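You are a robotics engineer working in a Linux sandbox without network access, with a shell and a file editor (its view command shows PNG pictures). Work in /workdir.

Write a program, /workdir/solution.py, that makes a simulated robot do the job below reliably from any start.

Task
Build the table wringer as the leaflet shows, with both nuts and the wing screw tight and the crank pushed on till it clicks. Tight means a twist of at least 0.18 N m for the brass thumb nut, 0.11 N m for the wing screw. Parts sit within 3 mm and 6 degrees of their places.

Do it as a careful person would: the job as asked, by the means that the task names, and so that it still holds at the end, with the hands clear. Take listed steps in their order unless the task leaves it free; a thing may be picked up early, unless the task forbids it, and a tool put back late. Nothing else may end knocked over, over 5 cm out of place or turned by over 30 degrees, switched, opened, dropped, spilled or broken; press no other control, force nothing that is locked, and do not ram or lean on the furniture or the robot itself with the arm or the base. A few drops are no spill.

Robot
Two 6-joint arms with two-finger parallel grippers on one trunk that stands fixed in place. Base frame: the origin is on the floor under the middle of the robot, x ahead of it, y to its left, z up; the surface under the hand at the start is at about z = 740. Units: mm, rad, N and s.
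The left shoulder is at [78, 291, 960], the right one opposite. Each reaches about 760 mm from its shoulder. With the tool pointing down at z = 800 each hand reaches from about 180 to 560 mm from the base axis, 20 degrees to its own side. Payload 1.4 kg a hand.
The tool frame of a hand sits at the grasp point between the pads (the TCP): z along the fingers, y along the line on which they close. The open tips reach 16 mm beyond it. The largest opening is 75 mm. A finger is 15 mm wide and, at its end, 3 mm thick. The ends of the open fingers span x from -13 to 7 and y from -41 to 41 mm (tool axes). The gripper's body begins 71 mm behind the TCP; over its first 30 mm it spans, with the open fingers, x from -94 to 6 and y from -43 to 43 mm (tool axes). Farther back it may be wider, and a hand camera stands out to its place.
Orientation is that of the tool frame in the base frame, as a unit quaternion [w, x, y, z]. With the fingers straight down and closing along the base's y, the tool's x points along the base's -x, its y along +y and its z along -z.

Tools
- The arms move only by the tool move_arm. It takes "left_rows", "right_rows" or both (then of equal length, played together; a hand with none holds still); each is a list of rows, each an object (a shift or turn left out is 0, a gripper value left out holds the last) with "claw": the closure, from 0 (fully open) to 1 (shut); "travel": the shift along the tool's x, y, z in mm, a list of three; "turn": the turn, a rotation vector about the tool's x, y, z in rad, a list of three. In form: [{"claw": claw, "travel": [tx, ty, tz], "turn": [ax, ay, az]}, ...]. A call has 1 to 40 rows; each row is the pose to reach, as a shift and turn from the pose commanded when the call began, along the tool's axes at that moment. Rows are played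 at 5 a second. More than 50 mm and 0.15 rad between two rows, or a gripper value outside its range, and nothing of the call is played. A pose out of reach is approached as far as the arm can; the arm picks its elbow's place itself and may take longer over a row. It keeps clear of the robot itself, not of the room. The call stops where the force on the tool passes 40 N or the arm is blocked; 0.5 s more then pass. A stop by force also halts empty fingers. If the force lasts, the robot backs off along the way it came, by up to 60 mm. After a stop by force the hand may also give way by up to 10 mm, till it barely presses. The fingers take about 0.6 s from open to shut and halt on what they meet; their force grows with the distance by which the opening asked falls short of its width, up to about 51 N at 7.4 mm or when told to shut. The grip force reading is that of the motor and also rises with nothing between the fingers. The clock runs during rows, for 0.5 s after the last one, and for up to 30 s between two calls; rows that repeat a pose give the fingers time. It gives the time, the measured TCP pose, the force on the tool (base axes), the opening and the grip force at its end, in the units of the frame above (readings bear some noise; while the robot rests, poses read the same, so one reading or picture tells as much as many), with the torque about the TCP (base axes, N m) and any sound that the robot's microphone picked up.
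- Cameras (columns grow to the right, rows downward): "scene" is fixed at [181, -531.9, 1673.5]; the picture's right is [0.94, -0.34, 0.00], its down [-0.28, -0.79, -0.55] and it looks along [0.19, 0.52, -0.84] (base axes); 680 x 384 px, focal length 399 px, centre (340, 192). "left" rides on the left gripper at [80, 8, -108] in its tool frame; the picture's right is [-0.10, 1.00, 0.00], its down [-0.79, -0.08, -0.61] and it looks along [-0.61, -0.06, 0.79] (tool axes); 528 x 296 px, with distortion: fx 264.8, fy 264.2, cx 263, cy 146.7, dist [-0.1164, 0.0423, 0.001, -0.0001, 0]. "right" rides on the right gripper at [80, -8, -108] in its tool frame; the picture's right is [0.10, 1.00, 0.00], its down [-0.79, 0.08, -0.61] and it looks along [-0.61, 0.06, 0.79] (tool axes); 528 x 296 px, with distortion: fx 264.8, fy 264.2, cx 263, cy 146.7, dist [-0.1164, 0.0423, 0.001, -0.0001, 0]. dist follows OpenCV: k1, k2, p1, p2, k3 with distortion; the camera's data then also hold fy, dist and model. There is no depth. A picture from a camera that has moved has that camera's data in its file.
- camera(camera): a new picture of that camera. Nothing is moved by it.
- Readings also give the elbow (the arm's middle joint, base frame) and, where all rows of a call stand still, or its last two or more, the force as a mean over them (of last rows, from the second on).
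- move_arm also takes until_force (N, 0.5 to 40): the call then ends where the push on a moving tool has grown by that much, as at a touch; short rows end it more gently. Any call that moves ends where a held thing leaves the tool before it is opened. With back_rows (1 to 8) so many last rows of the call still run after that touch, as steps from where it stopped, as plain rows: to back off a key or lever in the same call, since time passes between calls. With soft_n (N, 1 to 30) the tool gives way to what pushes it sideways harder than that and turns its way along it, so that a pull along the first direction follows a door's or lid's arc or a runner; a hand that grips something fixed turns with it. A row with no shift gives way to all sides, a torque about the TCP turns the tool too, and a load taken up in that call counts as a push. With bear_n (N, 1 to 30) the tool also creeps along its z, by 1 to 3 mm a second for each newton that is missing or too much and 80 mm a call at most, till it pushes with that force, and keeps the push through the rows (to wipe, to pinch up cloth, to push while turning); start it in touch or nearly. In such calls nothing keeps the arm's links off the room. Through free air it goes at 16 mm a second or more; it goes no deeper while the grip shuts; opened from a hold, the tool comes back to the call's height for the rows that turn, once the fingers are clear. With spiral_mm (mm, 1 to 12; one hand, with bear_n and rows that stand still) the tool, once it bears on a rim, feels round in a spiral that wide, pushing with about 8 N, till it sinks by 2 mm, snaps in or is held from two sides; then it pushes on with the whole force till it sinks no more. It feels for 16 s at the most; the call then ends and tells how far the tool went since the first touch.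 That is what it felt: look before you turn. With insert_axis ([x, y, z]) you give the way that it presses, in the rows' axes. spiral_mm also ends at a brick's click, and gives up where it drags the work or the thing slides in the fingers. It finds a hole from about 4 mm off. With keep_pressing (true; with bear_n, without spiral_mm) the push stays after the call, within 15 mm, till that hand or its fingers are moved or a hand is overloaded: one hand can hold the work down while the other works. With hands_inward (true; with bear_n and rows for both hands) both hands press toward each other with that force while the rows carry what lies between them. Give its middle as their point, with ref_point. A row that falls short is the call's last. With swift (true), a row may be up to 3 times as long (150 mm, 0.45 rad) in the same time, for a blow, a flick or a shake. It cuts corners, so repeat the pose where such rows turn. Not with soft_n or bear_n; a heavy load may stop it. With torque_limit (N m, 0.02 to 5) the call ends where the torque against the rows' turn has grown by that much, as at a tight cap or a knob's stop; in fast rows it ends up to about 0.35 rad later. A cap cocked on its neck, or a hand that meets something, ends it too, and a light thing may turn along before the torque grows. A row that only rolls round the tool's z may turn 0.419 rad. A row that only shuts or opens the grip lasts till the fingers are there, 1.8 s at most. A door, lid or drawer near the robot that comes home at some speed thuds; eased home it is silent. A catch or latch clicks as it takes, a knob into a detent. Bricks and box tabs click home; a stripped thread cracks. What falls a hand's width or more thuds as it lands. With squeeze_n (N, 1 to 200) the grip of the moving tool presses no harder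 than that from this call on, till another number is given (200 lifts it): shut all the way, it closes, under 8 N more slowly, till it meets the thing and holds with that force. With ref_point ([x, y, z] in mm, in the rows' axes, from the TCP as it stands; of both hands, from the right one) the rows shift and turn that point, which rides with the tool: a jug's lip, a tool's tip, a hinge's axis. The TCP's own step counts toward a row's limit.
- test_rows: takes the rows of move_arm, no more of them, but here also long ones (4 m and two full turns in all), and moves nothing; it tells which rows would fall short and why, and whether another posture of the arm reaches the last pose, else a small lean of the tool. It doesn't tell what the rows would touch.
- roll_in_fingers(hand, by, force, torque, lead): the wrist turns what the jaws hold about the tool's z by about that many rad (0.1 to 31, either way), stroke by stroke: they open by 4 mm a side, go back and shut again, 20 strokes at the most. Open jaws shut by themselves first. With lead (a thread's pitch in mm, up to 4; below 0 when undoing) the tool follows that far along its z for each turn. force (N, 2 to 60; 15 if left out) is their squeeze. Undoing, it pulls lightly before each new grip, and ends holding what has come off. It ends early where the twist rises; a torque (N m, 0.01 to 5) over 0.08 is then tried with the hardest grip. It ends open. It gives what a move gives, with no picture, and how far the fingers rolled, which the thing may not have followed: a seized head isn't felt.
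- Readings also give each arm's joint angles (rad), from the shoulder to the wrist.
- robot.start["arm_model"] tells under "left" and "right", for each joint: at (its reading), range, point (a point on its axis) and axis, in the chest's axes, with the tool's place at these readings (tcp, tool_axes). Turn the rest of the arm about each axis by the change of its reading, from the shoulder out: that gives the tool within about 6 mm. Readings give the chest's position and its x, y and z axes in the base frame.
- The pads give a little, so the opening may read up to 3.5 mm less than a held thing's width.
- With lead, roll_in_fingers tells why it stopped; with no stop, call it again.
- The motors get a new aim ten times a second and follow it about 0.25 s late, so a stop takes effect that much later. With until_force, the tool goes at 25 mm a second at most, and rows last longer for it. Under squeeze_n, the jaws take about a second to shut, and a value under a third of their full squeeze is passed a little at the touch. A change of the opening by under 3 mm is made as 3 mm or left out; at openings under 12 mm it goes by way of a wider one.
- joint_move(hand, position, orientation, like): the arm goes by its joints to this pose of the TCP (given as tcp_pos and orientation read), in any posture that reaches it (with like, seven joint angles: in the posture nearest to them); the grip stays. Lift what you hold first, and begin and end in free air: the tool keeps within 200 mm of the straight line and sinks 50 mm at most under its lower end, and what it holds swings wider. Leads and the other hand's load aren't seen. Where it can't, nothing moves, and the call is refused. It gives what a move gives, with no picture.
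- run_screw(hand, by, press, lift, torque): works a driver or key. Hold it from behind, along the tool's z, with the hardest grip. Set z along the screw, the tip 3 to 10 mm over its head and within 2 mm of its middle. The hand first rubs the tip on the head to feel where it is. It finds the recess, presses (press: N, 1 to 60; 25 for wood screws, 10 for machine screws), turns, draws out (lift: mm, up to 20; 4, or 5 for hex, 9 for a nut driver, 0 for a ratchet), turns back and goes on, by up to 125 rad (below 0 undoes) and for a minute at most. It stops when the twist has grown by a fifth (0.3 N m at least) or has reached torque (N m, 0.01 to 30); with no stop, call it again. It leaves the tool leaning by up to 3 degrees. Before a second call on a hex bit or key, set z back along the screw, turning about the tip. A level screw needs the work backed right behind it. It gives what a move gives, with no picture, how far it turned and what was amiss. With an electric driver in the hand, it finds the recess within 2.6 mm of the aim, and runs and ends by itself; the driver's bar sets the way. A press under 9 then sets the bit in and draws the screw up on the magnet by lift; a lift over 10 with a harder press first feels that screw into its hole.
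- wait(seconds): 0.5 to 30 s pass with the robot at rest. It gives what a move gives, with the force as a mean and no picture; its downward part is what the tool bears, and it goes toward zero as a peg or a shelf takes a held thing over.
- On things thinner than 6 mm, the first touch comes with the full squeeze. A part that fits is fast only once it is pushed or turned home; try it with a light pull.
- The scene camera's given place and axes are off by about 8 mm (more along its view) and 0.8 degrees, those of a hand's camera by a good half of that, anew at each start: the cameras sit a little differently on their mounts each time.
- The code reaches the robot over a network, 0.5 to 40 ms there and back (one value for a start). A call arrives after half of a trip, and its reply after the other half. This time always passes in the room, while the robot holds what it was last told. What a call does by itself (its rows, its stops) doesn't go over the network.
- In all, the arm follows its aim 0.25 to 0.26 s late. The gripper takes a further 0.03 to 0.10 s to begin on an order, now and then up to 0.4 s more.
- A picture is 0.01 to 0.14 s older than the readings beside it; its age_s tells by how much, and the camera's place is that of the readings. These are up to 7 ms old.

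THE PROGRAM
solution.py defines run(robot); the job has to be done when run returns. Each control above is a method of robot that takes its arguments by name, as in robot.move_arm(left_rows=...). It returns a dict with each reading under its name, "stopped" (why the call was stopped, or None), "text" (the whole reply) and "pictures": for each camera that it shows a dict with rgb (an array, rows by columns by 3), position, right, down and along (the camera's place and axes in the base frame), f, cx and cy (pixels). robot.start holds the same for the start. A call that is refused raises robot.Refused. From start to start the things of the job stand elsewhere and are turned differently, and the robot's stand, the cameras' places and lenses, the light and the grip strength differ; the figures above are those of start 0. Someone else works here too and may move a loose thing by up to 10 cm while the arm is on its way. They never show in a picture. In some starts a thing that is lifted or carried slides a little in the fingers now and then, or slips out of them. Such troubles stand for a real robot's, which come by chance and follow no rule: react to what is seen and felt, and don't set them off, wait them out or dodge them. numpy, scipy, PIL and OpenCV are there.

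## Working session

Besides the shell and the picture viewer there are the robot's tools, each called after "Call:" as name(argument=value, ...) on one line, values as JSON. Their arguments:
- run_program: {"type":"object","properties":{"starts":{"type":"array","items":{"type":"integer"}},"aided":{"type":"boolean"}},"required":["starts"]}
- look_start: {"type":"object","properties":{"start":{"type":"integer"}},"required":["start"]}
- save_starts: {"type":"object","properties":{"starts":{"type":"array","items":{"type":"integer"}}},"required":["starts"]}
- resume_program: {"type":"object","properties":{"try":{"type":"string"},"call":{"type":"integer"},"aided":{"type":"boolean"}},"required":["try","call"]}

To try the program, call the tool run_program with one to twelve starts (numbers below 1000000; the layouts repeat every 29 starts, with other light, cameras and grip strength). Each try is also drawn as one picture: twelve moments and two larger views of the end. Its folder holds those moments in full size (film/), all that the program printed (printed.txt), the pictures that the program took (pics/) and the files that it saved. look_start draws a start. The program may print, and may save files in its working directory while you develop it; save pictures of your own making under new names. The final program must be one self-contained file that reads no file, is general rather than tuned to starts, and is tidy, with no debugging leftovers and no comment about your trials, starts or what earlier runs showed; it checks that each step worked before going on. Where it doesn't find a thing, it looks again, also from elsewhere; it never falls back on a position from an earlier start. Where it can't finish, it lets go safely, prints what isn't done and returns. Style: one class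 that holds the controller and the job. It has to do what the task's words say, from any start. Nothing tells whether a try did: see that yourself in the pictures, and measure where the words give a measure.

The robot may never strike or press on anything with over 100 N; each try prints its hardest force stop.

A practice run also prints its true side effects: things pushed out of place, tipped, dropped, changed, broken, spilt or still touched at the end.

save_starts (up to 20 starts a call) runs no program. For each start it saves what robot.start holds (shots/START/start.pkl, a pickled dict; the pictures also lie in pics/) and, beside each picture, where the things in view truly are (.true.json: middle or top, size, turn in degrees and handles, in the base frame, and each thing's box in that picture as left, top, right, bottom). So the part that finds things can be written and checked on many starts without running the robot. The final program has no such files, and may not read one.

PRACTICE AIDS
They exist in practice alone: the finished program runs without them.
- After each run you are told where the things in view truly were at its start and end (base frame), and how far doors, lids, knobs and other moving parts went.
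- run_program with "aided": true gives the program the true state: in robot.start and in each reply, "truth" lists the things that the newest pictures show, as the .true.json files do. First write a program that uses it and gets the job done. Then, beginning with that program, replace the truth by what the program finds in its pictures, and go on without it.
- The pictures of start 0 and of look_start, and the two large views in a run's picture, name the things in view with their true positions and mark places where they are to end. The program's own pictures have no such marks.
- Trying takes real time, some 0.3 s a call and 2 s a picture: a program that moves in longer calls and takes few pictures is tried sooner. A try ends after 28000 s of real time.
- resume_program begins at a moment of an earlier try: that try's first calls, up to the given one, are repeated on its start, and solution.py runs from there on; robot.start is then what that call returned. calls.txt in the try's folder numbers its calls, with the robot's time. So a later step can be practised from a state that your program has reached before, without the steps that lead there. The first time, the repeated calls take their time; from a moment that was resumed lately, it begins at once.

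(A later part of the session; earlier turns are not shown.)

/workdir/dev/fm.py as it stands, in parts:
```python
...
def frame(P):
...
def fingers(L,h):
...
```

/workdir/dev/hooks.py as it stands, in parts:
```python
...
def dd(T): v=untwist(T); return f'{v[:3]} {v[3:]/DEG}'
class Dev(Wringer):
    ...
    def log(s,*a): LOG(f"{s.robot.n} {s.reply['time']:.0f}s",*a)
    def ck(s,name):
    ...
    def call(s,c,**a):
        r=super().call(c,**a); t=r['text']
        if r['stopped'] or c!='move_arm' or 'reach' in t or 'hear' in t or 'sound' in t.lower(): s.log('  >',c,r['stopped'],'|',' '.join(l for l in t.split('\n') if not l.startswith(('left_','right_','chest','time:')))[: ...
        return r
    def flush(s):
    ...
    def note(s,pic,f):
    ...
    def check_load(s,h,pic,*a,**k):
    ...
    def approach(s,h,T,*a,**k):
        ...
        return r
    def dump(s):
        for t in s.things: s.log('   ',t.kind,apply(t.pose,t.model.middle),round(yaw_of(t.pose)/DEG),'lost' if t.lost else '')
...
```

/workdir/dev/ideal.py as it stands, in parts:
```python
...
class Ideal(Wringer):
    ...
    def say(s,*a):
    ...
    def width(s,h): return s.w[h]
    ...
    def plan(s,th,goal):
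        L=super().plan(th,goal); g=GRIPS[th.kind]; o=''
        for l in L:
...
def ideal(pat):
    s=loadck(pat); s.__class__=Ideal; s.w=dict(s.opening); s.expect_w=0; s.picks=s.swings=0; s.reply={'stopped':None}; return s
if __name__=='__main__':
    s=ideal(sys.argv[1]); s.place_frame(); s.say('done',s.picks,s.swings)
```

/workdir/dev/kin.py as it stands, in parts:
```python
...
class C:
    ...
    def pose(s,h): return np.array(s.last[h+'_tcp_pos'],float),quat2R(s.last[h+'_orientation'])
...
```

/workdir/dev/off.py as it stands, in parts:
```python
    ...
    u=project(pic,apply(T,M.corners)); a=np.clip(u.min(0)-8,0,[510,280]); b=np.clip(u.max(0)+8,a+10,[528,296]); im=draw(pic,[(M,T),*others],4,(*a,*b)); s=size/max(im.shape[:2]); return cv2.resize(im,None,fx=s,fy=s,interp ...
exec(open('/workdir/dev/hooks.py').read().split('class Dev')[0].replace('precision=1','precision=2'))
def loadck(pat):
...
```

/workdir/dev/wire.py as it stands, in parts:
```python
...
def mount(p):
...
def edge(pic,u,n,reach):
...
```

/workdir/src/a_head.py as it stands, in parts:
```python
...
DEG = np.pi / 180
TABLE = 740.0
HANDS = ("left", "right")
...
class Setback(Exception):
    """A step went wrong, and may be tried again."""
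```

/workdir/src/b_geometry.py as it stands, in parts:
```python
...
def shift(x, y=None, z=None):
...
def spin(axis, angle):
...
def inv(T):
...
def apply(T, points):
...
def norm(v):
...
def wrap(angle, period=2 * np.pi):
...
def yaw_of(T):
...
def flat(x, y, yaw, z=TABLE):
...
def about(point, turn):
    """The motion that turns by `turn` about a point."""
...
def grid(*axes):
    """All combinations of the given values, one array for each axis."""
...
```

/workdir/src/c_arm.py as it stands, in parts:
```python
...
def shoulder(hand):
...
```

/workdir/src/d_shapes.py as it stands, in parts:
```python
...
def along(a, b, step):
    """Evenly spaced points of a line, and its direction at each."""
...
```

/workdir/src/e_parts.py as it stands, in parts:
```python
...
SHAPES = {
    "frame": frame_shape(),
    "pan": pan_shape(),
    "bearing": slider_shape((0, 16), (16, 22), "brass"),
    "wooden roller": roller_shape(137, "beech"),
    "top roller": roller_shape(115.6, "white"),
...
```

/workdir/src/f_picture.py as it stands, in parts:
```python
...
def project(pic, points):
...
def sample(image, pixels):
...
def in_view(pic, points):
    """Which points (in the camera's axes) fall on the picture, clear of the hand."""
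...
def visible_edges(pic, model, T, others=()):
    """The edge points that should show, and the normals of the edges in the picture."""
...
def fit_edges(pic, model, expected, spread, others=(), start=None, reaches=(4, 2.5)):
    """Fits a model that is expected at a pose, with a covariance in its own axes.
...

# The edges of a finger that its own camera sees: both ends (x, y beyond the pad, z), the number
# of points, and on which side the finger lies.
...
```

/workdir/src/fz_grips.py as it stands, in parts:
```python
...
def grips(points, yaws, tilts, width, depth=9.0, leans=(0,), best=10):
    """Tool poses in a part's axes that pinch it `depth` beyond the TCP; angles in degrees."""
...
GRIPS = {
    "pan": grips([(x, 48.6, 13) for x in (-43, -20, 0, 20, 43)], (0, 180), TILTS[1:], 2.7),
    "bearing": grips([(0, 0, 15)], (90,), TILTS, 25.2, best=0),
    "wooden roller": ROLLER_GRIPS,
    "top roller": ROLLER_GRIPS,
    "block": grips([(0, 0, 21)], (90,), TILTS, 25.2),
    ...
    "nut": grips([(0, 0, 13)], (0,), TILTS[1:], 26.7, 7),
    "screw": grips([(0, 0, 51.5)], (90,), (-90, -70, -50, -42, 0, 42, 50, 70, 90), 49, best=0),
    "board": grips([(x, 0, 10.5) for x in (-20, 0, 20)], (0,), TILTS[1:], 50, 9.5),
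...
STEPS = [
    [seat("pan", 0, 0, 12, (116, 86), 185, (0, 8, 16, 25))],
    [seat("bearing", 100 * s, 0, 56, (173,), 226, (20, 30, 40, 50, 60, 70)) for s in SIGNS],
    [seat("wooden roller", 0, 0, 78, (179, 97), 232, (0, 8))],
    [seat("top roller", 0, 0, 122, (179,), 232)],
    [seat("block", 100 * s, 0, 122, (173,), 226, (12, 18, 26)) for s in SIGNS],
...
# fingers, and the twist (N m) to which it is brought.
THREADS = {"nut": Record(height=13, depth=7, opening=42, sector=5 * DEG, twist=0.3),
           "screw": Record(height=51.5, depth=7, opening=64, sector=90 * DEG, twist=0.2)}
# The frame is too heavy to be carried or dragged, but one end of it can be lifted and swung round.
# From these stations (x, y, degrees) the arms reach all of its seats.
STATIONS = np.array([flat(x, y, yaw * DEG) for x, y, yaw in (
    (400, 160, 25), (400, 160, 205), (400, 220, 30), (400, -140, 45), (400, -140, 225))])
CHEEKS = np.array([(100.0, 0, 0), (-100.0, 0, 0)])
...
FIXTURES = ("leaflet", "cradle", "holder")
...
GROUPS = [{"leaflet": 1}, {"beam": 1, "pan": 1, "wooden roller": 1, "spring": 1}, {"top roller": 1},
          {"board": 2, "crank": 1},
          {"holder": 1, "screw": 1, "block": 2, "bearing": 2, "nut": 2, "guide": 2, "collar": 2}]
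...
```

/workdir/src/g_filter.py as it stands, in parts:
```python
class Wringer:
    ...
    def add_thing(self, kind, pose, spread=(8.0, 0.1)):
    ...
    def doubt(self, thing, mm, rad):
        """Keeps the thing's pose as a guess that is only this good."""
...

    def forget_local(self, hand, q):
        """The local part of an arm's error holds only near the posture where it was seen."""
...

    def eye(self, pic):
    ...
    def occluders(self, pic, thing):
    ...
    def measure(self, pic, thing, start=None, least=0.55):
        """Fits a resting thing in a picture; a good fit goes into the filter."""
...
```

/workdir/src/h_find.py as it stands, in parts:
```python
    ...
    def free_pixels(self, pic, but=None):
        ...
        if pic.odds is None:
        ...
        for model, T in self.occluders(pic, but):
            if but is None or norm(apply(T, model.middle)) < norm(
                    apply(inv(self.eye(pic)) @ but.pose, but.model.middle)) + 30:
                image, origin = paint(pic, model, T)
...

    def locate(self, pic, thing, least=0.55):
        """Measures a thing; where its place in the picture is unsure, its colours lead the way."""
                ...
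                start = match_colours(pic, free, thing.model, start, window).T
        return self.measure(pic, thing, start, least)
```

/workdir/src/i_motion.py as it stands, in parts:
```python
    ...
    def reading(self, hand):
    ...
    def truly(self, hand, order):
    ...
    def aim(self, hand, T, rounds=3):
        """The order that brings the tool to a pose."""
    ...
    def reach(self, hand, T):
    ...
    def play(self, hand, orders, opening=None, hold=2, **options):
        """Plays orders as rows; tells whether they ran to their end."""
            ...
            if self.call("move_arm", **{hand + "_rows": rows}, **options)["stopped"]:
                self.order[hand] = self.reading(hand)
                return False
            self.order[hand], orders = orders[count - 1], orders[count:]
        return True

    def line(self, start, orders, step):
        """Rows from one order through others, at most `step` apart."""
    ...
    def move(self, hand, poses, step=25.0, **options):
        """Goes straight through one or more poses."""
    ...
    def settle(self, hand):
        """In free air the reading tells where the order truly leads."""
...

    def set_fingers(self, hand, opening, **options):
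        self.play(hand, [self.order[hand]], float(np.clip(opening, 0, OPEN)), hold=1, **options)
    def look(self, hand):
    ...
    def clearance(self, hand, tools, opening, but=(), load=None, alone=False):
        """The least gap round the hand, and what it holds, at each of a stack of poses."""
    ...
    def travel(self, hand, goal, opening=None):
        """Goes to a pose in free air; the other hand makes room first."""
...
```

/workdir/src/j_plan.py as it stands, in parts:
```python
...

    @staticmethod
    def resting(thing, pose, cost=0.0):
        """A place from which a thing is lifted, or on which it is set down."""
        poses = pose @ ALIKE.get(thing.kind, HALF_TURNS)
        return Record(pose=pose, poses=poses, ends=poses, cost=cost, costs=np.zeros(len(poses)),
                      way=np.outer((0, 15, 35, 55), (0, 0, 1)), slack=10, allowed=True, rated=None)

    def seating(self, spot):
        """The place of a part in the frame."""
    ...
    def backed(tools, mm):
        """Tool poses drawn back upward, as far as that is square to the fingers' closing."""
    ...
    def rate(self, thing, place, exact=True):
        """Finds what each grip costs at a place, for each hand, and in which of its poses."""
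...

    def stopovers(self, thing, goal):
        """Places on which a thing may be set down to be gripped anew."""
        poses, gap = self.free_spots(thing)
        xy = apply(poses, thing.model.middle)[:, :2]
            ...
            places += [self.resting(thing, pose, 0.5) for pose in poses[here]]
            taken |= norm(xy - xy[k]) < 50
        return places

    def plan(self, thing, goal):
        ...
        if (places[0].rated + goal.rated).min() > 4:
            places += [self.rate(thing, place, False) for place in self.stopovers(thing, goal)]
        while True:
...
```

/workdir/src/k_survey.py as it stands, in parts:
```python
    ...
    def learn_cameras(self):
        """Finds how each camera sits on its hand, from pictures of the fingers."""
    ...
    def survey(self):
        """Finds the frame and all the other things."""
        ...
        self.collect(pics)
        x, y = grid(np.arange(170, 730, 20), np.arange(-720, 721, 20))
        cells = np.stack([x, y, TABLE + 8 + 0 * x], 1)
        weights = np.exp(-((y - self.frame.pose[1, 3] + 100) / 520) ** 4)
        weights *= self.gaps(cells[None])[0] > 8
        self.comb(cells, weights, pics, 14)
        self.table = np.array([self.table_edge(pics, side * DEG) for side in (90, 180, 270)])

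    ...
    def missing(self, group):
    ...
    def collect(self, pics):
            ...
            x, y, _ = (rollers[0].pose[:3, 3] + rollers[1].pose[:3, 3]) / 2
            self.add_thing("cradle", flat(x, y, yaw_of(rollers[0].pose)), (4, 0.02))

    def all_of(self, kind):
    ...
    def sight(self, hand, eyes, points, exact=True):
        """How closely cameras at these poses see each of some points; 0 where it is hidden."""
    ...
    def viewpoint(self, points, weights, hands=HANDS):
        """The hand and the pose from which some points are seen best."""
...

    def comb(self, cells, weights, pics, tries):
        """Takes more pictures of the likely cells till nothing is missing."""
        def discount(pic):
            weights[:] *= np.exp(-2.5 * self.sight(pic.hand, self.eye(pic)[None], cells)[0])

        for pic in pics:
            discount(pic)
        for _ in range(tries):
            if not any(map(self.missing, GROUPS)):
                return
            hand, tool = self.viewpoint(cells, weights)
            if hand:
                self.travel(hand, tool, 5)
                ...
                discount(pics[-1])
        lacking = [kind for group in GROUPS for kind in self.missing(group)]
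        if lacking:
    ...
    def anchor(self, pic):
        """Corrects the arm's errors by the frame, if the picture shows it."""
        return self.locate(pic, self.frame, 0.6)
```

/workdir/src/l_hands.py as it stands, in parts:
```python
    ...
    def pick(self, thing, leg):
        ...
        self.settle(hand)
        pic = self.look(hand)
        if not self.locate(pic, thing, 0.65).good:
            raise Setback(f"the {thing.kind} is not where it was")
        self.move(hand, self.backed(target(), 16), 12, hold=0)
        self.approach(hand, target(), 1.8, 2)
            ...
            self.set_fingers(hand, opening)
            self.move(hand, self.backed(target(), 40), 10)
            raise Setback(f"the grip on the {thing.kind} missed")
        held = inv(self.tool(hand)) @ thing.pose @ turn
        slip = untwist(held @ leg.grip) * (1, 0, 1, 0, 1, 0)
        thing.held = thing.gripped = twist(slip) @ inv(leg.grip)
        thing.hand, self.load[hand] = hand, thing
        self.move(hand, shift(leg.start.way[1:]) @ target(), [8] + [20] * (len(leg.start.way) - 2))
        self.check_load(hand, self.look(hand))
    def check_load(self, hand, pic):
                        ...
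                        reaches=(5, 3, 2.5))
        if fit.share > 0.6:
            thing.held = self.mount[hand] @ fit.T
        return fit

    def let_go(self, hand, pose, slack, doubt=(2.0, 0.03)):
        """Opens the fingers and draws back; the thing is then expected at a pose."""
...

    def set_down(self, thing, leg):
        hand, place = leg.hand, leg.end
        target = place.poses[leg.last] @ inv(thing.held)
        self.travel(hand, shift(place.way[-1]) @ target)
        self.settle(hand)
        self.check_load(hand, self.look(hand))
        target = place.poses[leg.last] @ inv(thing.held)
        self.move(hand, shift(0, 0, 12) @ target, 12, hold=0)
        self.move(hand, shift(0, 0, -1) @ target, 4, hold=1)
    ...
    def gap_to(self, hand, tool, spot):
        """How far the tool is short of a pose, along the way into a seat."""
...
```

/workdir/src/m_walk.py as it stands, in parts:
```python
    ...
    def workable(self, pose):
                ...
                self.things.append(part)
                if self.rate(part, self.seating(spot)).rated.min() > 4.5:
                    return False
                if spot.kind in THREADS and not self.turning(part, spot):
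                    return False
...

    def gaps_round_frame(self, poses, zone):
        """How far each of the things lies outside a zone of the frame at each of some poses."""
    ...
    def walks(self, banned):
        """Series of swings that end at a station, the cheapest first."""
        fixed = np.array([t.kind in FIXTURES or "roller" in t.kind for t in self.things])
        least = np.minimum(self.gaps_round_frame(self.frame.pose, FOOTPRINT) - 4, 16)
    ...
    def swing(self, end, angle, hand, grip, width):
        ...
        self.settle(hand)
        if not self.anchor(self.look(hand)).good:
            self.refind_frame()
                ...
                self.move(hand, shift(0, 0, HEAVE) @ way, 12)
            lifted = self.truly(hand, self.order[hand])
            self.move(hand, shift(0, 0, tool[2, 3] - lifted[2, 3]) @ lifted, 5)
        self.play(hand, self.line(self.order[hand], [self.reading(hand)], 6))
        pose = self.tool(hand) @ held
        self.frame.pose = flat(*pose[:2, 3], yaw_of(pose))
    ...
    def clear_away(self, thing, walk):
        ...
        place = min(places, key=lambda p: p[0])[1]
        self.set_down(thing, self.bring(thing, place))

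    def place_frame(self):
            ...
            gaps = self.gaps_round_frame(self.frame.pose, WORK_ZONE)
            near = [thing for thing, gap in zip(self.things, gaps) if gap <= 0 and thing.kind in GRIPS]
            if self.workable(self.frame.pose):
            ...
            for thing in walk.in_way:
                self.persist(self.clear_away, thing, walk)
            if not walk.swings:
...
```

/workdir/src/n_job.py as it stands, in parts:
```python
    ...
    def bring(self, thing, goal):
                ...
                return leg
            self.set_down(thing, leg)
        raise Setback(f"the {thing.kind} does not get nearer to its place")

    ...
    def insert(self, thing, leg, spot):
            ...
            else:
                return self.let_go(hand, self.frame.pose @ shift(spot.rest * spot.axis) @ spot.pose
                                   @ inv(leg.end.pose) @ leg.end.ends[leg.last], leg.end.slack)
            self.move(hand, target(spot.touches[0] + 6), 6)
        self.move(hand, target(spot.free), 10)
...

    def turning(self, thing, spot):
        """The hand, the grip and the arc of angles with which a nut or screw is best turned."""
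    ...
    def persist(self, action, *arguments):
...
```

```bash
cd /workdir && python3 - <<'E'
import re
def sub(f,a,b,n=1):
    s=open(f).read(); assert s.count(a)>=1,(f,a); open(f,'w').write(s.replace(a,b) if n==0 else s.replace(a,b,n))
sub('src/f_picture.py','''# The edges of a finger that its own camera sees''','''def seek(pic, model, T, motions, spread, others=()):
    """The best fit of a model that may have made any of some motions, in its own axes."""
    edges = visible_edges(pic, model, T, others)
    if len(edges.points) < 8:
        return fit_edges(pic, model, T, spread, others)
    points = apply(T @ motions, edges.points)
    pixels, aside, fits = project(pic, points), 1.5 * edges.normals, []
    step = norm(sample(pic.rgb, pixels + aside) - sample(pic.rgb, pixels - aside))
    score = (np.minimum(step, 40) * in_view(pic, points)) @ edges.weights
    for _ in range(3):
        best = score.argmax()
        fits.append(fit_edges(pic, model, T @ motions[best], spread, others))
        score[norm(pixels - pixels[best]).mean(1) < 4] = 0
    return max(fits, key=lambda fit: fit.share * min(fit.count / edges.weights.sum() + 0.3, 1))


# The edges of a finger that its own camera sees''')
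sub('src/fz_grips.py','''STATIONS = np.array([flat(x, y, yaw * DEG) for x, y, yaw in (
    (400, 160, 25), (400, 160, 205), (400, 220, 30), (400, -140, 45), (400, -140, 225))])''',
'''STATIONS = np.array([flat(378, y, (yaw + half) * DEG) for half in (0, 180)
                     for yaw, last in ((30, 60), (42, 110), (54, 190)) for y in range(-130, last, 20)])''')
sub('src/fz_grips.py','these stations (x, y, degrees) the','these stations the')
sub('src/g_filter.py','''    def forget_local(''','''    def follows(self, things):
        """How the filter's state changes when these things shift and turn with the frame."""
        G = np.zeros((len(self.cov), 3))
        for thing in things:
            x, y = (thing.pose - self.frame.pose)[:2, 3]
            G[thing.slot:thing.slot + 3] = (1, 0, -y), (0, 1, x), (0, 0, 1)
        return G

    def loosen(self, thing, mm, rad):
        """Allows for a thing having moved a little; the frame takes its parts along."""
        if thing is self.frame:
            G = self.follows([t for t in self.things if t.seat or t is thing])
        else:
            G = np.eye(len(self.cov))[:, thing.slot:thing.slot + 3]
        self.cov += G * np.square((mm, mm, rad)) @ G.T

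    def attach(self, thing, spot, pose):
        """From now on a part's place is known as well as the frame's, but for its play."""
        thing.seat, thing.pose = spot, pose
        self.doubt(thing, 0, 0)
        A = np.eye(len(self.cov))
        A[:, self.frame.slot:self.frame.slot + 3] += self.follows([thing])
        self.cov = A @ self.cov @ A.T
        self.loosen(thing, 0.8, 0.8 / thing.model.radius)

    def forget_local(''')
sub('src/h_find.py','''            if but is None or norm(apply(T, model.middle)) < norm(
                    apply(inv(self.eye(pic)) @ but.pose, but.model.middle)) + 30:''',
'''            if but is None or (model is not SHAPES["cradle"] and norm(apply(T, model.middle)) < norm(
                    apply(inv(self.eye(pic)) @ but.pose, but.model.middle)) + 30):''')
sub('src/h_find.py','''        return self.measure(pic, thing, start, least)
''','''        fit = self.measure(pic, thing, start, least)
        if not fit.good and fit.count and insist:
            x, y, turn = grid(*[np.arange(-9, 9.1, 1.5)] * 2, np.arange(-6, 6.1, 2) / thing.model.radius)
            motions = inv(thing.pose) @ shift(x, y, 0) @ about(thing.pose[:3, 3], spin("z", turn))
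            spread = np.diag([1] * 3 + [1e-4] * 3)
            start = seek(pic, thing.model, expected, motions @ thing.pose, spread,
                         self.occluders(pic, thing)).T
            self.loosen(thing, 3, 2 / thing.model.radius)
            fit = self.measure(pic, thing, start, least)
        return fit
''')
sub('src/h_find.py','def locate(self, pic, thing, least=0.55):','def locate(self, pic, thing, least=0.55, insist=False):')
sub('src/k_survey.py','''            self.add_thing("cradle", flat(x, y, yaw_of(rollers[0].pose)), (4, 0.02))
''','''            cradle = self.add_thing("cradle", flat(x, y, yaw_of(rollers[0].pose)), (4, 0.03))
            for pic in pics:
                self.locate(pic, cradle, 0.6)
            for roller in rollers:
                x, y, z = apply(inv(cradle.pose), roller.pose[:3, 3])
                turn = np.pi * (abs(yaw_of(inv(cradle.pose) @ roller.pose)) > 1.5)
                roller.pose = cradle.pose @ shift(x, 41 * np.sign(y), z) @ spin("z", turn)
                self.doubt(roller, 2, 0.02)
''')
sub('src/k_survey.py','''        x, y = grid(np.arange(170, 730, 20), np.arange(-720, 721, 20))
        cells = np.stack([x, y, TABLE + 8 + 0 * x], 1)
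        weights = np.exp(-((y - self.frame.pose[1, 3] + 100) / 520) ** 4)
        weights *= self.gaps(cells[None])[0] > 8
        self.comb(cells, weights, pics, 14)
''','''        self.comb(np.exp(-((CELLS[:, 1] - self.frame.pose[1, 3] + 100) / 520) ** 4), pics, 14)
''')
sub('src/k_survey.py','''    def comb(self, cells, weights, pics, tries):
        """Takes more pictures of the likely cells till nothing is missing."""
        def discount(pic):
            weights[:] *= np.exp(-2.5 * self.sight(pic.hand, self.eye(pic)[None], cells)[0])

        for pic in pics:
            discount(pic)
        for _ in range(tries):
            if not any(map(self.missing, GROUPS)):
                return
            hand, tool = self.viewpoint(cells, weights)
''','''    def comb(self, weights, pics, tries):
        """Takes more pictures of the likely cells of the table till no part is missing."""
        def discount(pic):
            weights[:] *= np.exp(-2.5 * self.sight(pic.hand, self.eye(pic)[None], CELLS)[0])

        weights *= self.gaps(CELLS[None])[0] > 8
        for pic in pics:
            discount(pic)
        for _ in range(tries):
            if not any(map(self.missing, GROUPS[1:])):
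                return
            hand, tool = self.viewpoint(CELLS, weights)
''')
sub('src/k_survey.py','lacking = [kind for group in GROUPS for','lacking = [kind for group in GROUPS[1:] for')
sub('src/k_survey.py','''        """Corrects the arm's errors by the frame, if the picture shows it."""
        return self.locate(pic, self.frame, 0.6)
''','''        """Corrects the arm's errors by the frame and its beam; tells whether either shows."""
        marks = [self.frame] + [thing for thing in self.all_of("beam") if thing.seat]
        return any([self.locate(pic, thing, 0.6).good for thing in marks])
''')
sub('src/m_walk.py','self.anchor(self.look(hand)).good','self.anchor(self.look(hand))',0)
open('src/fz_grips.py','a').write('''CELLS = np.stack(grid(np.arange(170, 730, 20), np.arange(-720, 721, 20), TABLE + 8), 1)
''')
sub('src/m_walk.py','''            lifted = self.truly(hand, self.order[hand])
            self.move(hand, shift(0, 0, tool[2, 3] - lifted[2, 3]) @ lifted, 5)
        self.play(hand, self.line(self.order[hand], [self.reading(hand)], 6))
''','''            rise = self.tool(hand)[2, 3] - tool[2, 3]
            self.play(hand, self.line(self.order[hand], [shift(0, 0, -rise - 6) @ self.order[hand]], 4))
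        self.relax(hand)
''')
sub('src/i_motion.py','''    def set_fingers(''','''    def relax(self, hand):
        """Takes the strain out of an arm that holds something fixed."""
        self.play(hand, self.line(self.order[hand], [shift(0, 0, -1) @ self.reading(hand)], 6))

    def set_fingers(''')
sub('src/m_walk.py','''near = [thing for thing, gap in zip(self.things, gaps) if gap <= 0 and thing.kind in GRIPS]''',
'''near = [thing for thing, gap in zip(self.things, gaps) if gap <= 0 and self.movable(thing)]''')
sub('src/m_walk.py','''fixed = np.array([t.kind in FIXTURES or "roller" in t.kind for t in self.things])''','''fixed = np.array([not self.movable(thing) for thing in self.things])''')
sub('src/m_walk.py','''    def gaps_round_frame(''','''    @staticmethod
    def movable(thing):
        """Whether a thing may be set down elsewhere; a roller would roll away."""
        return thing.kind in GRIPS and "roller" not in thing.kind

    def gaps_round_frame(''')
sub('src/m_walk.py','self.persist(self.clear_away, thing, walk)','self.clear_away(thing, walk)')
sub('src/m_walk.py','''                if self.rate(part, self.seating(spot)).rated.min() > 4.5:
                    return False
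''','''                costs = self.rate(part, self.seating(spot)).rated
                if costs.min() > 4.5:
                    return False
                if spot.kind == "board" and not any(
                        (costs + self.rate(part, place).rated).min() < 8 for place in self.perches(part)):
                    return False
''')
sub('src/j_plan.py','''    def stopovers(self, thing, goal):
        """Places on which a thing may be set down to be gripped anew."""
''','''    def perches(self, thing):
        """Places on top of the screw's holder, where a finger can get under a board's edge."""
        poses = self.all_of("holder")[0].pose @ spin("z", np.arange(4) * 90 * DEG) @ shift(0, 9, 37.5)
        gaps = self.gaps(apply(poses, thing.model.points[::8]), [thing] + self.all_of("holder"))
        return [self.resting(thing, pose, 0.5) for pose in poses[gaps.min(1) > 10]]

    def stopovers(self, thing):
        """Places on which a thing may be set down to be gripped anew."""
''')
sub('src/j_plan.py','''            taken |= norm(xy - xy[k]) < 50
        return places
''','''            taken |= norm(xy - xy[k]) < 50
        return places + (self.perches(thing) if thing.kind == "board" else [])
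''')
sub('src/j_plan.py','self.stopovers(thing, goal)','self.stopovers(thing)')
E
sed -n '/def plan/,$p' src/j_plan.py | head -12
```

```text
    def plan(self, thing, goal):
        """The legs (hand, grip, from, to) that bring a thing to a place at the least cost."""
        places = [self.rate(thing, self.resting(thing, thing.pose)), self.rate(thing, goal)]
        if not np.isfinite(goal.rated).any() or not np.isfinite(places[0].rated).any():
            raise Setback(f"no grip on the {thing.kind} is within reach")
        if (places[0].rated + goal.rated).min() > 4:
            places += [self.rate(thing, place, False) for place in self.stopovers(thing)]
        while True:
            rated = np.array([place.rated.ravel() + place.cost for place in places])
            legs = rated[:, None] + rated + 2
            before = dijkstra(legs.min(-1), indices=0, return_predecessors=True)[1]
            if before[1] < 0:
```

```bash
cd /workdir && python3 - <<'E'
def sub(f,a,b,n=1):
    s=open(f).read(); assert s.count(a)>=1,(f,a); open(f,'w').write(s.replace(a,b) if n==0 else s.replace(a,b,n))
f='src/l_hands.py'
sub(f,'''        pic = self.look(hand)
        if not self.locate(pic, thing, 0.65).good:
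            raise Setback(f"the {thing.kind} is not where it was")
''','''        self.loosen(thing, 1.5, 1.5 / thing.model.radius)
        if not self.locate(self.look(hand), thing, 0.65, insist=True).good:
            thing.lost = True
            raise Setback(f"the {thing.kind} is not where it was")
''')
sub(f,'''            self.move(hand, self.backed(target(), 40), 10)
            raise Setback(f"the grip on the {thing.kind} missed")
''','''            self.move(hand, self.backed(target(), 40), 10)
            self.doubt(thing, 6, 0.1)
            raise Setback(f"the grip on the {thing.kind} missed")
''')
sub(f,'''        thing.hand, self.load[hand] = hand, thing
''','''        thing.hand, thing.seat, thing.origin, self.load[hand] = hand, None, leg, thing
''')
sub(f,'''        if fit.share > 0.6:
            thing.held = self.mount[hand] @ fit.T
        return fit
''','''        if fit.share < 0.75:
            x, z, turn = grid(np.arange(-9, 9.1, 1.5), np.arange(-4.5, 15.1, 1.5),
                              np.arange(-12, 12.1, 1.5) / min(thing.model.radius, 60))
            slides = inv(thing.held) @ shift(x, 0, z) @ about((0, 0, 8), spin("y", turn)) @ thing.held
            other = seek(pic, thing.model, back @ thing.held, slides, spread)
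            if other.share > max(fit.share + 0.15, 0.65):
                fit, thing.gripped = other, self.mount[hand] @ other.T
        if fit.share > 0.6:
            thing.held = self.mount[hand] @ fit.T
        return fit
''')
sub(f,'''    def set_down(self, thing, leg):
        hand, place = leg.hand, leg.end
        target = place.poses[leg.last] @ inv(thing.held)
        self.travel(hand, shift(place.way[-1]) @ target)
        self.settle(hand)
        self.check_load(hand, self.look(hand))
        target = place.poses[leg.last] @ inv(thing.held)
''','''    def set_down(self, thing, place, pose):
        hand = thing.hand
        self.travel(hand, shift(place.way[-1]) @ pose @ inv(thing.held))
        self.settle(hand)
        pic = self.look(hand)
        self.check_load(hand, pic)
        target = pose @ inv(thing.held)
''')
sub('src/m_walk.py','''        self.set_down(thing, self.bring(thing, place))''','''        self.set_down(thing, place, place.poses[self.bring(thing, place).last])''')
sub('src/i_motion.py','''                self.order[hand] = self.reading(hand)
                return False
''','''                self.order[hand] = self.reading(hand)
                if self.load[hand] and "left the tool" in self.reply["stopped"]:
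                    self.lose(hand)
                return False
''')
sub('src/i_motion.py','''    def line(self, start''','''    def lose(self, hand):
        """Notes that a thing has fallen from the fingers."""
        thing = self.load[hand]
        thing.pose, thing.hand, thing.lost = self.tool(hand) @ thing.held, None, True
        self.load[hand] = None
        raise Setback(f"the {thing.kind} slipped from the fingers")

    def line(self, start''')
f='src/n_job.py'
sub(f,'            self.set_down(thing, leg)\n','            self.set_down(thing, leg.end, leg.end.poses[leg.last])\n')
sub(f,'''                return self.let_go(hand, self.frame.pose @ shift(spot.rest * spot.axis) @ spot.pose
                                   @ inv(leg.end.pose) @ leg.end.ends[leg.last], leg.end.slack)
''','''                pose = target(spot.rest) @ thing.held
                self.let_go(hand, pose, leg.end.slack)
                return self.attach(thing, spot, pose)
''')
s=open(f).read(); s=s[:s.index('    def turning(')]
s+='''    def gauge(self, pic, thing, heights):
        """How far a part is from its seat, trying some distances; None if it does not show."""
        self.anchor(pic)
        back, others = inv(self.eye(pic)), self.occluders(pic, thing)
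        seat = self.frame.pose @ thing.seat.pose
        axis, now = self.frame.pose[:3, :3] @ thing.seat.axis, (thing.pose - seat)[:3, 3]
        turns = np.arange(-45, 45, 5) * DEG if thing.kind == "screw" else 0
        x, y, z, turn = grid((-1.5, 0, 1.5), (-1.5, 0, 1.5), np.arange(-4, 4.1), turns)
        spread, best = np.diag([1.0] * 3 + [(1 / thing.model.radius) ** 2] * 3), (0.6, None)
        for k, height in enumerate(heights):
            T = back @ shift((height - now @ axis) * axis) @ thing.pose
            fit = seek(pic, thing.model, T, shift(x, y, z) @ spin("z", turn), spread, others)
            if fit.count >= 12:
                best = max(best, (fit.share - 0.1 * (k > 0), fit), key=lambda b: b[0])
            if best[0] > 0.75:
                break
        if best[1] is None:
            return None
        pose = inv(back) @ best[1].T
        height = (pose - seat)[:3, 3] @ axis
        thing.pose = (shift((height - now @ axis) * axis) @ thing.pose
                      @ spin("z", yaw_of(inv(thing.pose) @ pose) * (thing.kind == "screw")))
        return height

    def inspect(self, thing, hand):
        """How far a part is from its seat, by one or more pictures."""
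        spot = thing.seat
        heights = np.r_[spot.rest, np.arange(spot.rest + 8, spot.touches[0] + 4, 8)]
        points = apply(thing.pose, thing.model.points)
        for _ in range(3):
            height = self.gauge(self.look(hand), thing, heights)
            if height is not None:
                return height
            hand, tool = self.viewpoint(points, np.ones(len(points)))
            self.travel(hand, tool, 5)
        return None

    def turning(self, thing, spot):
        """The hand, the grip and the range of angles with which a nut or screw is best turned."""
        thread, choices = THREADS[thing.kind], []
        angles = np.arange(144) * 5 * DEG
        for hand, tilt in product(HANDS, (0, 10, 20, 30)):
            grip = grips([(0, 0, thread.height)], (0,), (tilt,), 0, thread.depth).poses[0]
            tools = self.frame.pose @ spot.pose @ spin("z", angles[:72]) @ grip
            good = self.reach(hand, np.stack([tools, shift(0, 0, spot.rest) @ tools])).min(0) > 0.07
            if good.any():
                good[good] = self.clearance(hand, tools[good], thread.opening, [thing], alone=True) > 4
                runs = np.flatnonzero(np.r_[True, ~np.tile(good, 2), True]) - 1
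                k = np.diff(runs).argmax()
                low, high = angles[runs[k] + 1], angles[runs[k + 1] - 1]
                arc = min(high - low, np.pi)
                arc -= (arc + 1e-6) % thread.sector - 1e-6
                choices.append(Record(hand=hand, grip=grip, arc=arc, low=(low + high - arc) / 2,
                                      merit=arc / DEG - tilt))
        best = max(choices, key=lambda choice: choice.merit, default=None)
        return best if best and best.arc > 85 * DEG else None

    def tighten(self, thing, spot):
        """Turns a nut or screw down, stroke by stroke, till it resists with the twist asked for."""
        thread, way = THREADS[thing.kind], self.turning(thing, spot)
        if way is None:
            raise Setback(f"no hand can turn the {thing.kind}")
        hand, high = way.hand, way.low + way.arc + 0.05

        def tools(angles):
            at = shift(thing.pose[:3, 3]) @ spin("z", yaw_of(self.frame.pose) + angles)
            return at @ way.grip

        def arc(a, b, step):
            return self.aim(hand, tools(np.linspace(a, b, int(abs(b - a) / step) + 2)[1:]))

        def first_angle():
            return high - (high - yaw_of(inv(self.frame.pose) @ thing.pose)) % thread.sector

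        lifts = np.array([35, 25, 15, 8])
        lift = lifts[np.argmax(self.reach(hand, self.backed(tools(high), lifts[:, None])) > 0.03)]
        self.travel(hand, self.backed(tools(high), lift), thread.opening)
        self.settle(hand)
        self.gauge(self.look(hand), thing, [self.height(thing)])
        self.approach(hand, tools(high), 2, 1, 8)
        angle, friction = high, []
        for stroke in range(int((self.height(thing) + 6) / PITCH * 2 * np.pi / way.arc)):
            if stroke % 5 == 4:
                self.gauge(self.look(hand), thing, [self.height(thing)])
            start = first_angle()
            self.play(hand, arc(angle, start, 0.26), hold=1, swift=True)
            self.set_fingers(hand, 0, squeeze_n=30)
            step = 0.13 if self.height(thing) > 2 else 0.08
            free = self.play(hand, arc(start, way.low, step), hold=0, torque_limit=0.15)
            angle = way.low
            if free:
                friction.append(self.reply[hand + "_torque"][2])
            else:
                angle = yaw_of(self.tool(hand) @ inv(tools(angle))) + angle
                angle = way.low + wrap(angle - way.low - way.arc / 2) + way.arc / 2
            enough, twists = np.clip(np.median(friction + [0.1]), 0.05, 0.2) + thread.twist, [0]
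            while min(twists[-2:]) < enough and angle > way.low - 0.1 and not free:
                angle -= 0.05
                self.move(hand, tools(angle), hold=1)
                twists.append(self.reply[hand + "_torque"][2])
            self.set_fingers(hand, thread.opening, squeeze_n=200)
            sunk = min(PITCH * (start - angle) / 2 / np.pi, max(self.height(thing), 0))
            thing.pose = shift(0, 0, -sunk) @ thing.pose @ spin("z", angle - start)
            if min(twists[-2:]) >= enough:
                self.move(hand, self.backed(tools(angle), lift), 8)
                return
        self.move(hand, self.backed(tools(angle), lift), 8)
        raise Setback(f"the {thing.kind} does not get tight")

    def height(self, thing):
        """How far a part in the frame is known to be from its seat."""
        return apply(inv(self.frame.pose), thing.pose[:3, 3]) @ thing.seat.axis - (
            thing.seat.pose[:3, 3] @ thing.seat.axis)

    def install(self, spot):
        """Brings one part to its seat, and sees to it that it sits there."""
        thing = next((thing for thing in self.things if thing.seat is spot), None)
        if thing is None:
            loose = [thing for thing in self.all_of(spot.kind) if not thing.seat]
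            thing = min(loose, key=lambda t: self.rate(t, self.resting(t, t.pose)).rated.min())
            leg = self.bring(thing, self.seating(spot))
            self.insert(thing, leg, spot)
            self.inspect(thing, leg.hand)
        if spot.kind in THREADS:
            self.tighten(thing, spot)

    # -- the job --------------------------------------------------------------------------------

    def recover(self):
        """Puts back what a hand holds, and looks for what has fallen or was moved."""
        for thing in filter(None, self.load.values()):
            self.set_down(thing, thing.origin.start, thing.origin.start.poses[thing.origin.first])
        lost = [thing.pose[:3, 3] for thing in self.things if thing.lost]
        if lost:
            away = norm(CELLS[:, None, :2] - np.array(lost)[:, :2]).min(1)
            self.comb(np.exp(-(away / 110) ** 2) + 0.03 * np.exp(-(away / 350) ** 2), [], 12)

    def persist(self, action, *arguments, tries=5):
        """Does a step; after a setback it puts things in order and begins the step anew."""
        for attempt in range(1, tries + 1):
            try:
                self.recover()
                return action(*arguments)
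            except Setback as setback:
                print(f"Setback: {setback}.")
                if attempt == tries:
                    raise
'''
open(f,'w').write(s)
sub('src/fz_grips.py','THREADS = {','PITCH = 1.25\nTHREADS = {')
sub('dev/hooks.py','    def dump(s):','''    def gauge(s,pic,th,hs):
        global seek
        o=seek; F=[]
        def sk(*a,**k): F.append(o(*a,**k)); return F[-1]
        seek=sk; h=super().gauge(pic,th,hs); seek=o
        f=max(F,key=lambda f:f.share*(f.count>=12)); s.note(pic,f)
        s.log(f'  GAUGE {pic.n} {th.kind} h',None if h is None else round(h,1),[(round(f.share,2),round(f.count)) for f in F][:5],dd(inv(s.frame.pose@th.seat.pose)@s.eye(pic)@f.T)); return h
    def lower(s,h,t,sp,mm,st):
        r=super().lower(h,t,sp,mm,st); s.log(f'  lower to {mm:.1f} gap {s.gap_to(h,t(mm),sp):.1f} miss',(s.tool(h)-t(mm))[:3,3],'F',s.reply[h+'_force'],s.width(h)); return r
    def wiggle(s,*a): s.log('  WIGGLE'); return super().wiggle(*a)
    def recover(s):
        if any(s.load.values()) or any(t.lost for t in s.things): s.log('RECOVER')
        super().recover()
    def set_fingers(s,h,o,**k):
        if k.get('squeeze_n')==200: s.log('    end of stroke tq',s.reply[h+'_torque'][2],'F',s.reply[h+'_force'],s.width(h))
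        super().set_fingers(h,o,**k)
    def install(s,sp):
        s.log('INSTALL',sp.kind,sp.pose[:3,3])
        try: super().install(sp)
        except Setback as e: s.log('SETBACK',e); raise
        s.ck(sp.kind.replace(' ','')); s.done=getattr(s,'done',0)+1
    def job(s,upto=99):
        if s.frame is None: s.learn_cameras(); s.survey(); s.ck('survey')
        if not any(t.seat for t in s.things): s.persist(s.place_frame); s.ck('placed')
        L=[sp for st in STEPS for sp in st]; n=sum(bool(t.seat) for t in s.things)
        for sp in L[n-getattr(s,'redo',0):upto]: s.persist(s.install,sp)
    def dump(s):''')
sub('dev/hooks.py',"if r['stopped'] or c!='move_arm' or 'reach' in t or 'hear' in t or 'sound' in t.lower(): s.log('  >',c,r['stopped'],'|',' '.join(l for l in t.split('\\n') if not l.startswith(('left_','right_','chest','time:')))[:420])",
"if r['stopped'] or c!='move_arm' or 'reach' in t or 'hear' in t or 'sound' in t.lower(): s.log('  >',c,'|',' '.join(l for l in t.split('\\n') if not l.startswith(('left_','right_','chest','time:','left j','right j')))[:260])")
E
cat > dev/s8.py <<'E'
def script(s):
    s.job(18)
E
cat >> dev/ideal.py <<'E'
E
python3 - <<'E'
s=open('/workdir/dev/ideal.py').read()
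s=s[:s.index("if __name__")]+'''def gauge(s,pic,th,h): return h[0]
Ideal.gauge=gauge
def tighten(s,th,sp):
    w=s.turning(th,sp); s.say('  turning',w and (w.hand,round(w.arc/DEG),round(w.merit))); th.pose=s.frame.pose@sp.pose
Ideal.tighten=tighten
def whole(pat,V=True):
    s=ideal(pat); s.V=V; s.place_frame(); s.say('placed',s.picks,s.swings); p=s.picks
    for sp in [sp for st in STEPS for sp in st]: s.install(sp)
    s.V=True; s.say(pat,'done picks',p,s.picks,'swings',s.swings,'calls',s.N,s.frame.pose[:2,3].round(),round(yaw_of(s.frame.pose)/DEG))
if __name__=='__main__':
    for p in sys.argv[2:]:
        try: whole(p,int(sys.argv[1]))
        except Setback as e: print(p,'SETBACK',e,flush=True)
'''
open('/workdir/dev/ideal.py','w').write(s)
E
cd dev; export OMP_NUM_THREADS=1; time python3 ideal.py 1 023_start58/ck 2>&1 | cut -c1-200
```

```text
0s cpu2 walks 30 0.4s (np.float64(6.0), [(1, 30), (-1, -45)], ['beam', 'spring', 'bearing'], array([371., 133.]), 54)
0s cpu6 plan beam [293. 102.]  [right 2.0 t10 l0 -> [ 370. -420.  740.]]
25s cpu7 plan spring [353.  69.]  [left 2.0 t10 l0 -> [220. 600. 740.]]
55s cpu7 plan bearing [489. 293.]  [left 2.0 t0 l0 -> [400. 420. 740.]]
75s cpu8 swing 1 30 left 15
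100s cpu8   frame [467. 152.] 99
100s cpu8 walks 3 0.0s (np.float64(1.9), [(-1, -45)], [], array([372., 133.]), 54)
100s cpu11 swing -1 -45 left 15
121s cpu11   frame [372. 133.] 54
121s cpu15 placed 3 2
121s cpu15 plan pan [325. 473.]  [left 2.3 t20 l0 -> [372. 133. 760.]]
152s cpu16 plan bearing [400. 420.]  [left 4.7 t45 l0 -> [432. 213. 846.]]
181s cpu17 plan bearing [311. 257.]  [left 3.2 t30 l0 -> [370. -60. 740.]] [left 5.4 t0 l0 -> [313.  53. 836.]]
205s cpu19 plan bearing [370. -60.]  [left 4.9 t0 l0 -> [313.  53. 836.]]
231s cpu20 plan wooden roller [486. 462.]  [left 3.0 t0 l0 -> [372. 133. 826.]]
266s cpu24 plan top roller [562. 450.]  [left 3.0 t20 l0 -> [372. 133. 862.]]
298s cpu24 plan block [ 459. -343.]  [right 2.5 t10 l0 -> [370. -60. 740.]] [left 3.1 t10 l0 -> [432. 213. 880.]]
322s cpu25 plan block [370. -60.]  [left 2.6 t10 l0 -> [432. 213. 880.]]
355s cpu25 plan block [ 269. -132.]  [left 2.6 t10 l0 -> [313.  53. 880.]]
382s cpu26 plan spring [220. 600.]  [left 2.1 t10 l0 -> [372. 133. 882.]]
411s cpu26 plan beam [ 370. -420.]  [right 3.0 t45 l0 -> [372. 133. 913.]]
439s cpu28 plan collar [ 306. -341.]  [right 2.5 t10 l0 -> [250. -60. 740.]] [left 3.4 t10 l0 -> [445. 204. 929.]]
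460s cpu28 plan collar [250. -60.]  [left 2.9 t10 l0 -> [445. 204. 929.]]
491s cpu29 plan collar [ 540. -165.]  [right 3.3 t20 l0 -> [300.  62. 929.]]
519s cpu30 plan nut [311. -76.]  [left 2.0 t10 l0 -> [445. 204. 941.]]
548s cpu30   turning ('left', 180, 170)
548s cpu30 plan nut [ 376. -140.]  [right 2.0 t20 l0 -> [300.  62. 941.]]
574s cpu31   turning ('left', 180, 180)
023_start58/ck SETBACK no grip on the screw is within reach
real	0m31.710s
user	0m30.648s
sys	0m0.351s
```

```bash
cd /workdir && grep -rh -i -o '{[^{}]*wing screw[^{}]*}' shots runs --include=*.json | cut -c1-260 | head -5; python3 - <<'E'
import json,glob,pickle
n=0
for f in glob.glob('/workdir/**/*.true.json',recursive=True):
    for t in json.load(open(f))['things']:
        if 'screw' in t['name'] or 'crank' in t['name']:
            print(f[9:30],{k:v for k,v in t.items() if k!='box'}); n+=1
    if n>6: break
E
ls runs/023_start58/ov | head -50 | tr '\n' ' '
```

```text
0012.jpg 0012.pkl 0014.jpg 0014.pkl 0016.jpg 0016.pkl 0018.jpg 0018.pkl 0020.jpg 0020.pkl 0022.jpg 0022.pkl 0024.jpg 0024.pkl 0026.jpg 0026.pkl 0029.jpg 0029.pkl 0031.jpg 0031.pkl 0033.jpg 0033.pkl 0035.jpg 0035.pkl 0037.jpg 0037.pkl 0039.jpg 0039.pkl 0041.jpg 0041.pkl 0043.jpg 0043.pkl 
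```

```bash
cd /workdir && sed -i 's/(-90, -70, -50, -42, 0, 42, 50, 70, 90), 49, best=0)/(-90, -70, -50, -42, 0, 42, 50, 70, 90), 49, 12, best=0)/' src/fz_grips.py && cd dev && export OMP_NUM_THREADS=1 && python3 ideal.py 1 023_start58/ck 2>&1 | cut -c1-200 | tail -14; (python3 ideal.py 0 023_start59/ck 023_start6{0,1,2,3}/ck > ../tmp/i1.txt 2>&1 & python3 ideal.py 0 023_start6{4,5,6,7,8,9}/ck > ../tmp/i2.txt 2>&1; wait); cat ../tmp/i1.txt ../tmp/i2.txt | cut -c1-200
```

```text
382s cpu23 plan spring [220. 600.]  [left 2.1 t10 l0 -> [372. 133. 882.]]
411s cpu23 plan beam [ 370. -420.]  [right 3.0 t45 l0 -> [372. 133. 913.]]
439s cpu24 plan collar [ 306. -341.]  [right 2.5 t10 l0 -> [250. -60. 740.]] [left 3.4 t10 l0 -> [445. 204. 929.]]
460s cpu25 plan collar [250. -60.]  [left 2.9 t10 l0 -> [445. 204. 929.]]
491s cpu26 plan collar [ 540. -165.]  [right 3.3 t20 l0 -> [300.  62. 929.]]
519s cpu26 plan nut [311. -76.]  [left 2.0 t10 l0 -> [445. 204. 941.]]
548s cpu27   turning ('left', 180, 170)
548s cpu27 plan nut [ 376. -140.]  [right 2.0 t20 l0 -> [300.  62. 941.]]
574s cpu27   turning ('left', 180, 180)
574s cpu27 plan screw [ 524. -361.]  [right 5.1 t-50 l0 -> [372. 133. 902.]]
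605s cpu28   turning ('left', 180, 180)
605s cpu29 plan board [ 479. -146.]  [right 3.1 t0 l0 -> [ 416. -248.  778.]] [right 4.8 t30 l-25 -> [326. 167. 826.]]
628s cpu29 plan board [ 416. -248.]  [right 4.3 t30 l-25 -> [326. 167. 826.]]
023_start58/ck SETBACK no grip on the board is within reach
023_start59/ck SETBACK no grip on the screw is within reach
023_start60/ck SETBACK no grip on the top roller is within reach
023_start61/ck SETBACK no grip on the top roller is within reach
023_start62/ck SETBACK no grip on the bearing is within reach
023_start63/ck SETBACK no grip on the guide is within reach
023_start64/ck SETBACK no grip on the screw is within reach
023_start65/ck SETBACK no grip on the beam is within reach
023_start66/ck SETBACK no way is found to bring the frame within reach
023_start67/ck SETBACK no grip on the block is within reach
1016s cpu102 023_start68/ck done picks 8 35 swings 1 calls 457 [396. 142.] -69
023_start69/ck SETBACK no grip on the board is within reach
```

```bash
cd /workdir/dev && export OMP_NUM_THREADS=1 && python3 - <<'E'
s=open('ideal.py').read()
s=s.replace('''        L=super().plan(th,goal); g=GRIPS''','''        try: L=super().plan(th,goal)
        except Setback:
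            a=s.rate(th,s.resting(th,th.pose)); b=s.rate(th,s.resting(th,th.pose),False)
            near=sorted((round(float(norm((o.pose-th.pose)[:2,3]))),o.kind) for o in s.things if o is not th)[:2]
            print('  FAIL',th.kind,'at',th.pose[:3,3].round(),round(yaw_of(th.pose)/DEG),'start',a.rated.min(1),'reach only',b.rated.min(1),'goal',goal.rated.min(1),near,'frame',s.frame.pose[:2,3].round(),round(yaw_of(s.frame.pose)/DEG)); raise
        g=GRIPS''')
open('ideal.py','w').write(s)
E
(python3 ideal.py 0 023_start5{8,9}/ck 023_start6{0,1,2,3}/ck > ../tmp/i1.txt 2>&1 & python3 ideal.py 0 023_start6{4,5,7,9}/ck > ../tmp/i2.txt 2>&1; wait); cat ../tmp/i1.txt ../tmp/i2.txt | cut -c1-250 | grep FAIL
```

```text
  FAIL board at [ 605. -165.  740.] 97 start [inf inf] reach only [inf inf] goal [ inf 1.36] [(142, 'guide'), (208, 'leaflet')] frame [372. 133.] 54
  FAIL screw at [ 585. -508.  748.] -11 start [inf inf] reach only [inf inf] goal [0.44 0.44] [(83, 'guide'), (229, 'board')] frame [376. -13.] -126
  FAIL top roller at [636. 435. 770.] 96 start [inf inf] reach only [ 0. inf] goal [0.   0.24] [(41, 'cradle'), (302, 'bearing')] frame [374. 133.] 57
  FAIL top roller at [625. 402. 770.] 94 start [inf inf] reach only [ 0. inf] goal [0.07 0.02] [(42, 'cradle'), (319, 'block')] frame [409.  30.] -155
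  FAIL bearing at [737. 255. 740.] 38 start [inf inf] reach only [inf inf] goal [2.2 inf] [(144, 'top roller'), (180, 'cradle')] frame [382.  58.] -144
  FAIL guide at [ 705. -113.  740.] 0 start [inf inf] reach only [inf inf] goal [0.1  0.33] [(267, 'leaflet'), (316, 'holder')] frame [382. 157.] 57
  FAIL screw at [ 611. -294.  748.] 153 start [inf inf] reach only [inf inf] goal [0.44 0.44] [(128, 'guide'), (154, 'board')] frame [372.  70.] 36
  FAIL beam at [193. -38. 740.] 87 start [inf inf] reach only [0. 0.] goal [ 0. inf] [(157, 'collar'), (194, 'block')] frame [459.  60.] -68
  FAIL block at [552. 150. 740.] 62 start [inf inf] reach only [0.02  inf] goal [ 0. inf] [(121, 'leaflet'), (129, 'collar')] frame [506. 280.] 175
  FAIL board at [ 720. -405.  740.] 99 start [inf inf] reach only [inf inf] goal [ inf 1.36] [(277, 'guide'), (316, 'holder')] frame [381.  47.] 55
```

```bash
cd /workdir/dev && export OMP_NUM_THREADS=1 && cat > far.py <<'E'
from off import *
for n in range(58,70):
    s=loadck(f'023_start{n}/ck'); o=[]
    for t in s.things:
        if t.kind not in GRIPS: continue
        m=apply(t.pose,t.model.middle); d=[norm(m[:2]-shoulder(h)[:2]) for h in HANDS]; h=HANDS[np.argmin(d)]
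        c=s.rate(t,s.resting(t,t.pose)).rated.min()
        if c>3:
            rel=wrap(yaw_of(t.pose)-np.arctan2(*(m-shoulder(h))[1::-1]),np.pi)/DEG
            o.append(f"{t.kind}({m[0]:.0f},{m[1]:.0f}) d{min(d):.0f} rel{rel:.0f} c{c:.0f}/{s.rate(t,s.resting(t,t.pose),False).rated.min():.0f}")
    print(n,*o,sep='; ')
for s in range(29):
    T=[]
    for f in glob.glob(f'/workdir/shots/{s}/pics/*.true.json'):
        for t in json.load(open(f))['things']:
            if t['centre'] not in [u['centre'] for u in T]: T.append(t)
    print(s,len(T),*[f"{t['name'].split()[-1]}{min(norm(np.array(t['centre'][:2])-shoulder(h)[:2]) for h in HANDS):.0f}" for t in T if 'frame' not in t['name'] and min(norm(np.array(t['centre'][:2])-shoulder(h)[:2]) for h in HANDS)>560],end=' | ')
E
python3 far.py
```

```text
58; board(605,-165) d562 rel83 cinf/inf
59; crank(226,-488) d251 rel-54 cinf/0; screw(580,-537) d572 rel14 cinf/inf
60; top roller(636,435) d592 rel82 cinf/0
61; top roller(625,402) d574 rel84 cinf/0; crank(269,-386) d226 rel-62 cinf/0
62; top roller(613,329) d554 rel89 cinf/0; nut(771,-328) d712 rel2 cinf/inf; bearing(737,255) d678 rel41 cinf/inf
63; block(549,7) d570 rel86 cinf/0; guide(705,-113) d671 rel-16 cinf/inf
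64; crank(265,-257) d209 rel78 cinf/0; screw(624,-267) d565 rel-30 cinf/inf
65; beam(193,-38) d294 rel24 cinf/0; crank(230,-353) d178 rel-50 cinf/0; bearing(234,166) d220 rel-38 cinf/0
66; board(575,-26) d584 rel73 cinf/0; screw(710,-114) d676 rel29 cinf/inf
67; top roller(558,621) d592 rel60 c3/0; screw(664,-120) d630 rel-17 cinf/inf; block(552,150) d514 rel79 cinf/0
68
69; board(720,-405) d669 rel-72 cinf/inf
0 16 | 1 16 board611 | 2 16 roller600 guide595 | 3 16 roller569 guide654 | 4 16 bearing678 board667 | 5 16 block569 collar591 guide666 guide583 | 6 16 board603 | 7 16 guide587 guide579 | 8 16 roller567 board591 | 9 16 bearing597 roller594 collar632 | 10 16 bearing596 | 11 16 board669 guide588 | 12 16 roller590 guide618 collar675 board664 guide639 | 13 16 roller580 board573 | 14 16 bearing590 block603 guide650 | 15 16 roller583 board641 | 16 16 | 17 16 roller633 board669 | 18 16 board567 | 19 16 | 20 16 bearing561 board630 | 21 16 guide595 | 22 16 bearing638 block630 roller598 collar629 board562 | 23 16 bearing605 bearing602 block660 roller562 board594 | 24 16 guide606 | 25 16 block585 guide604 | 26 16 roller562 | 27 16 block645 collar565 | 28 16 bearing677 block734 roller564 | 
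```

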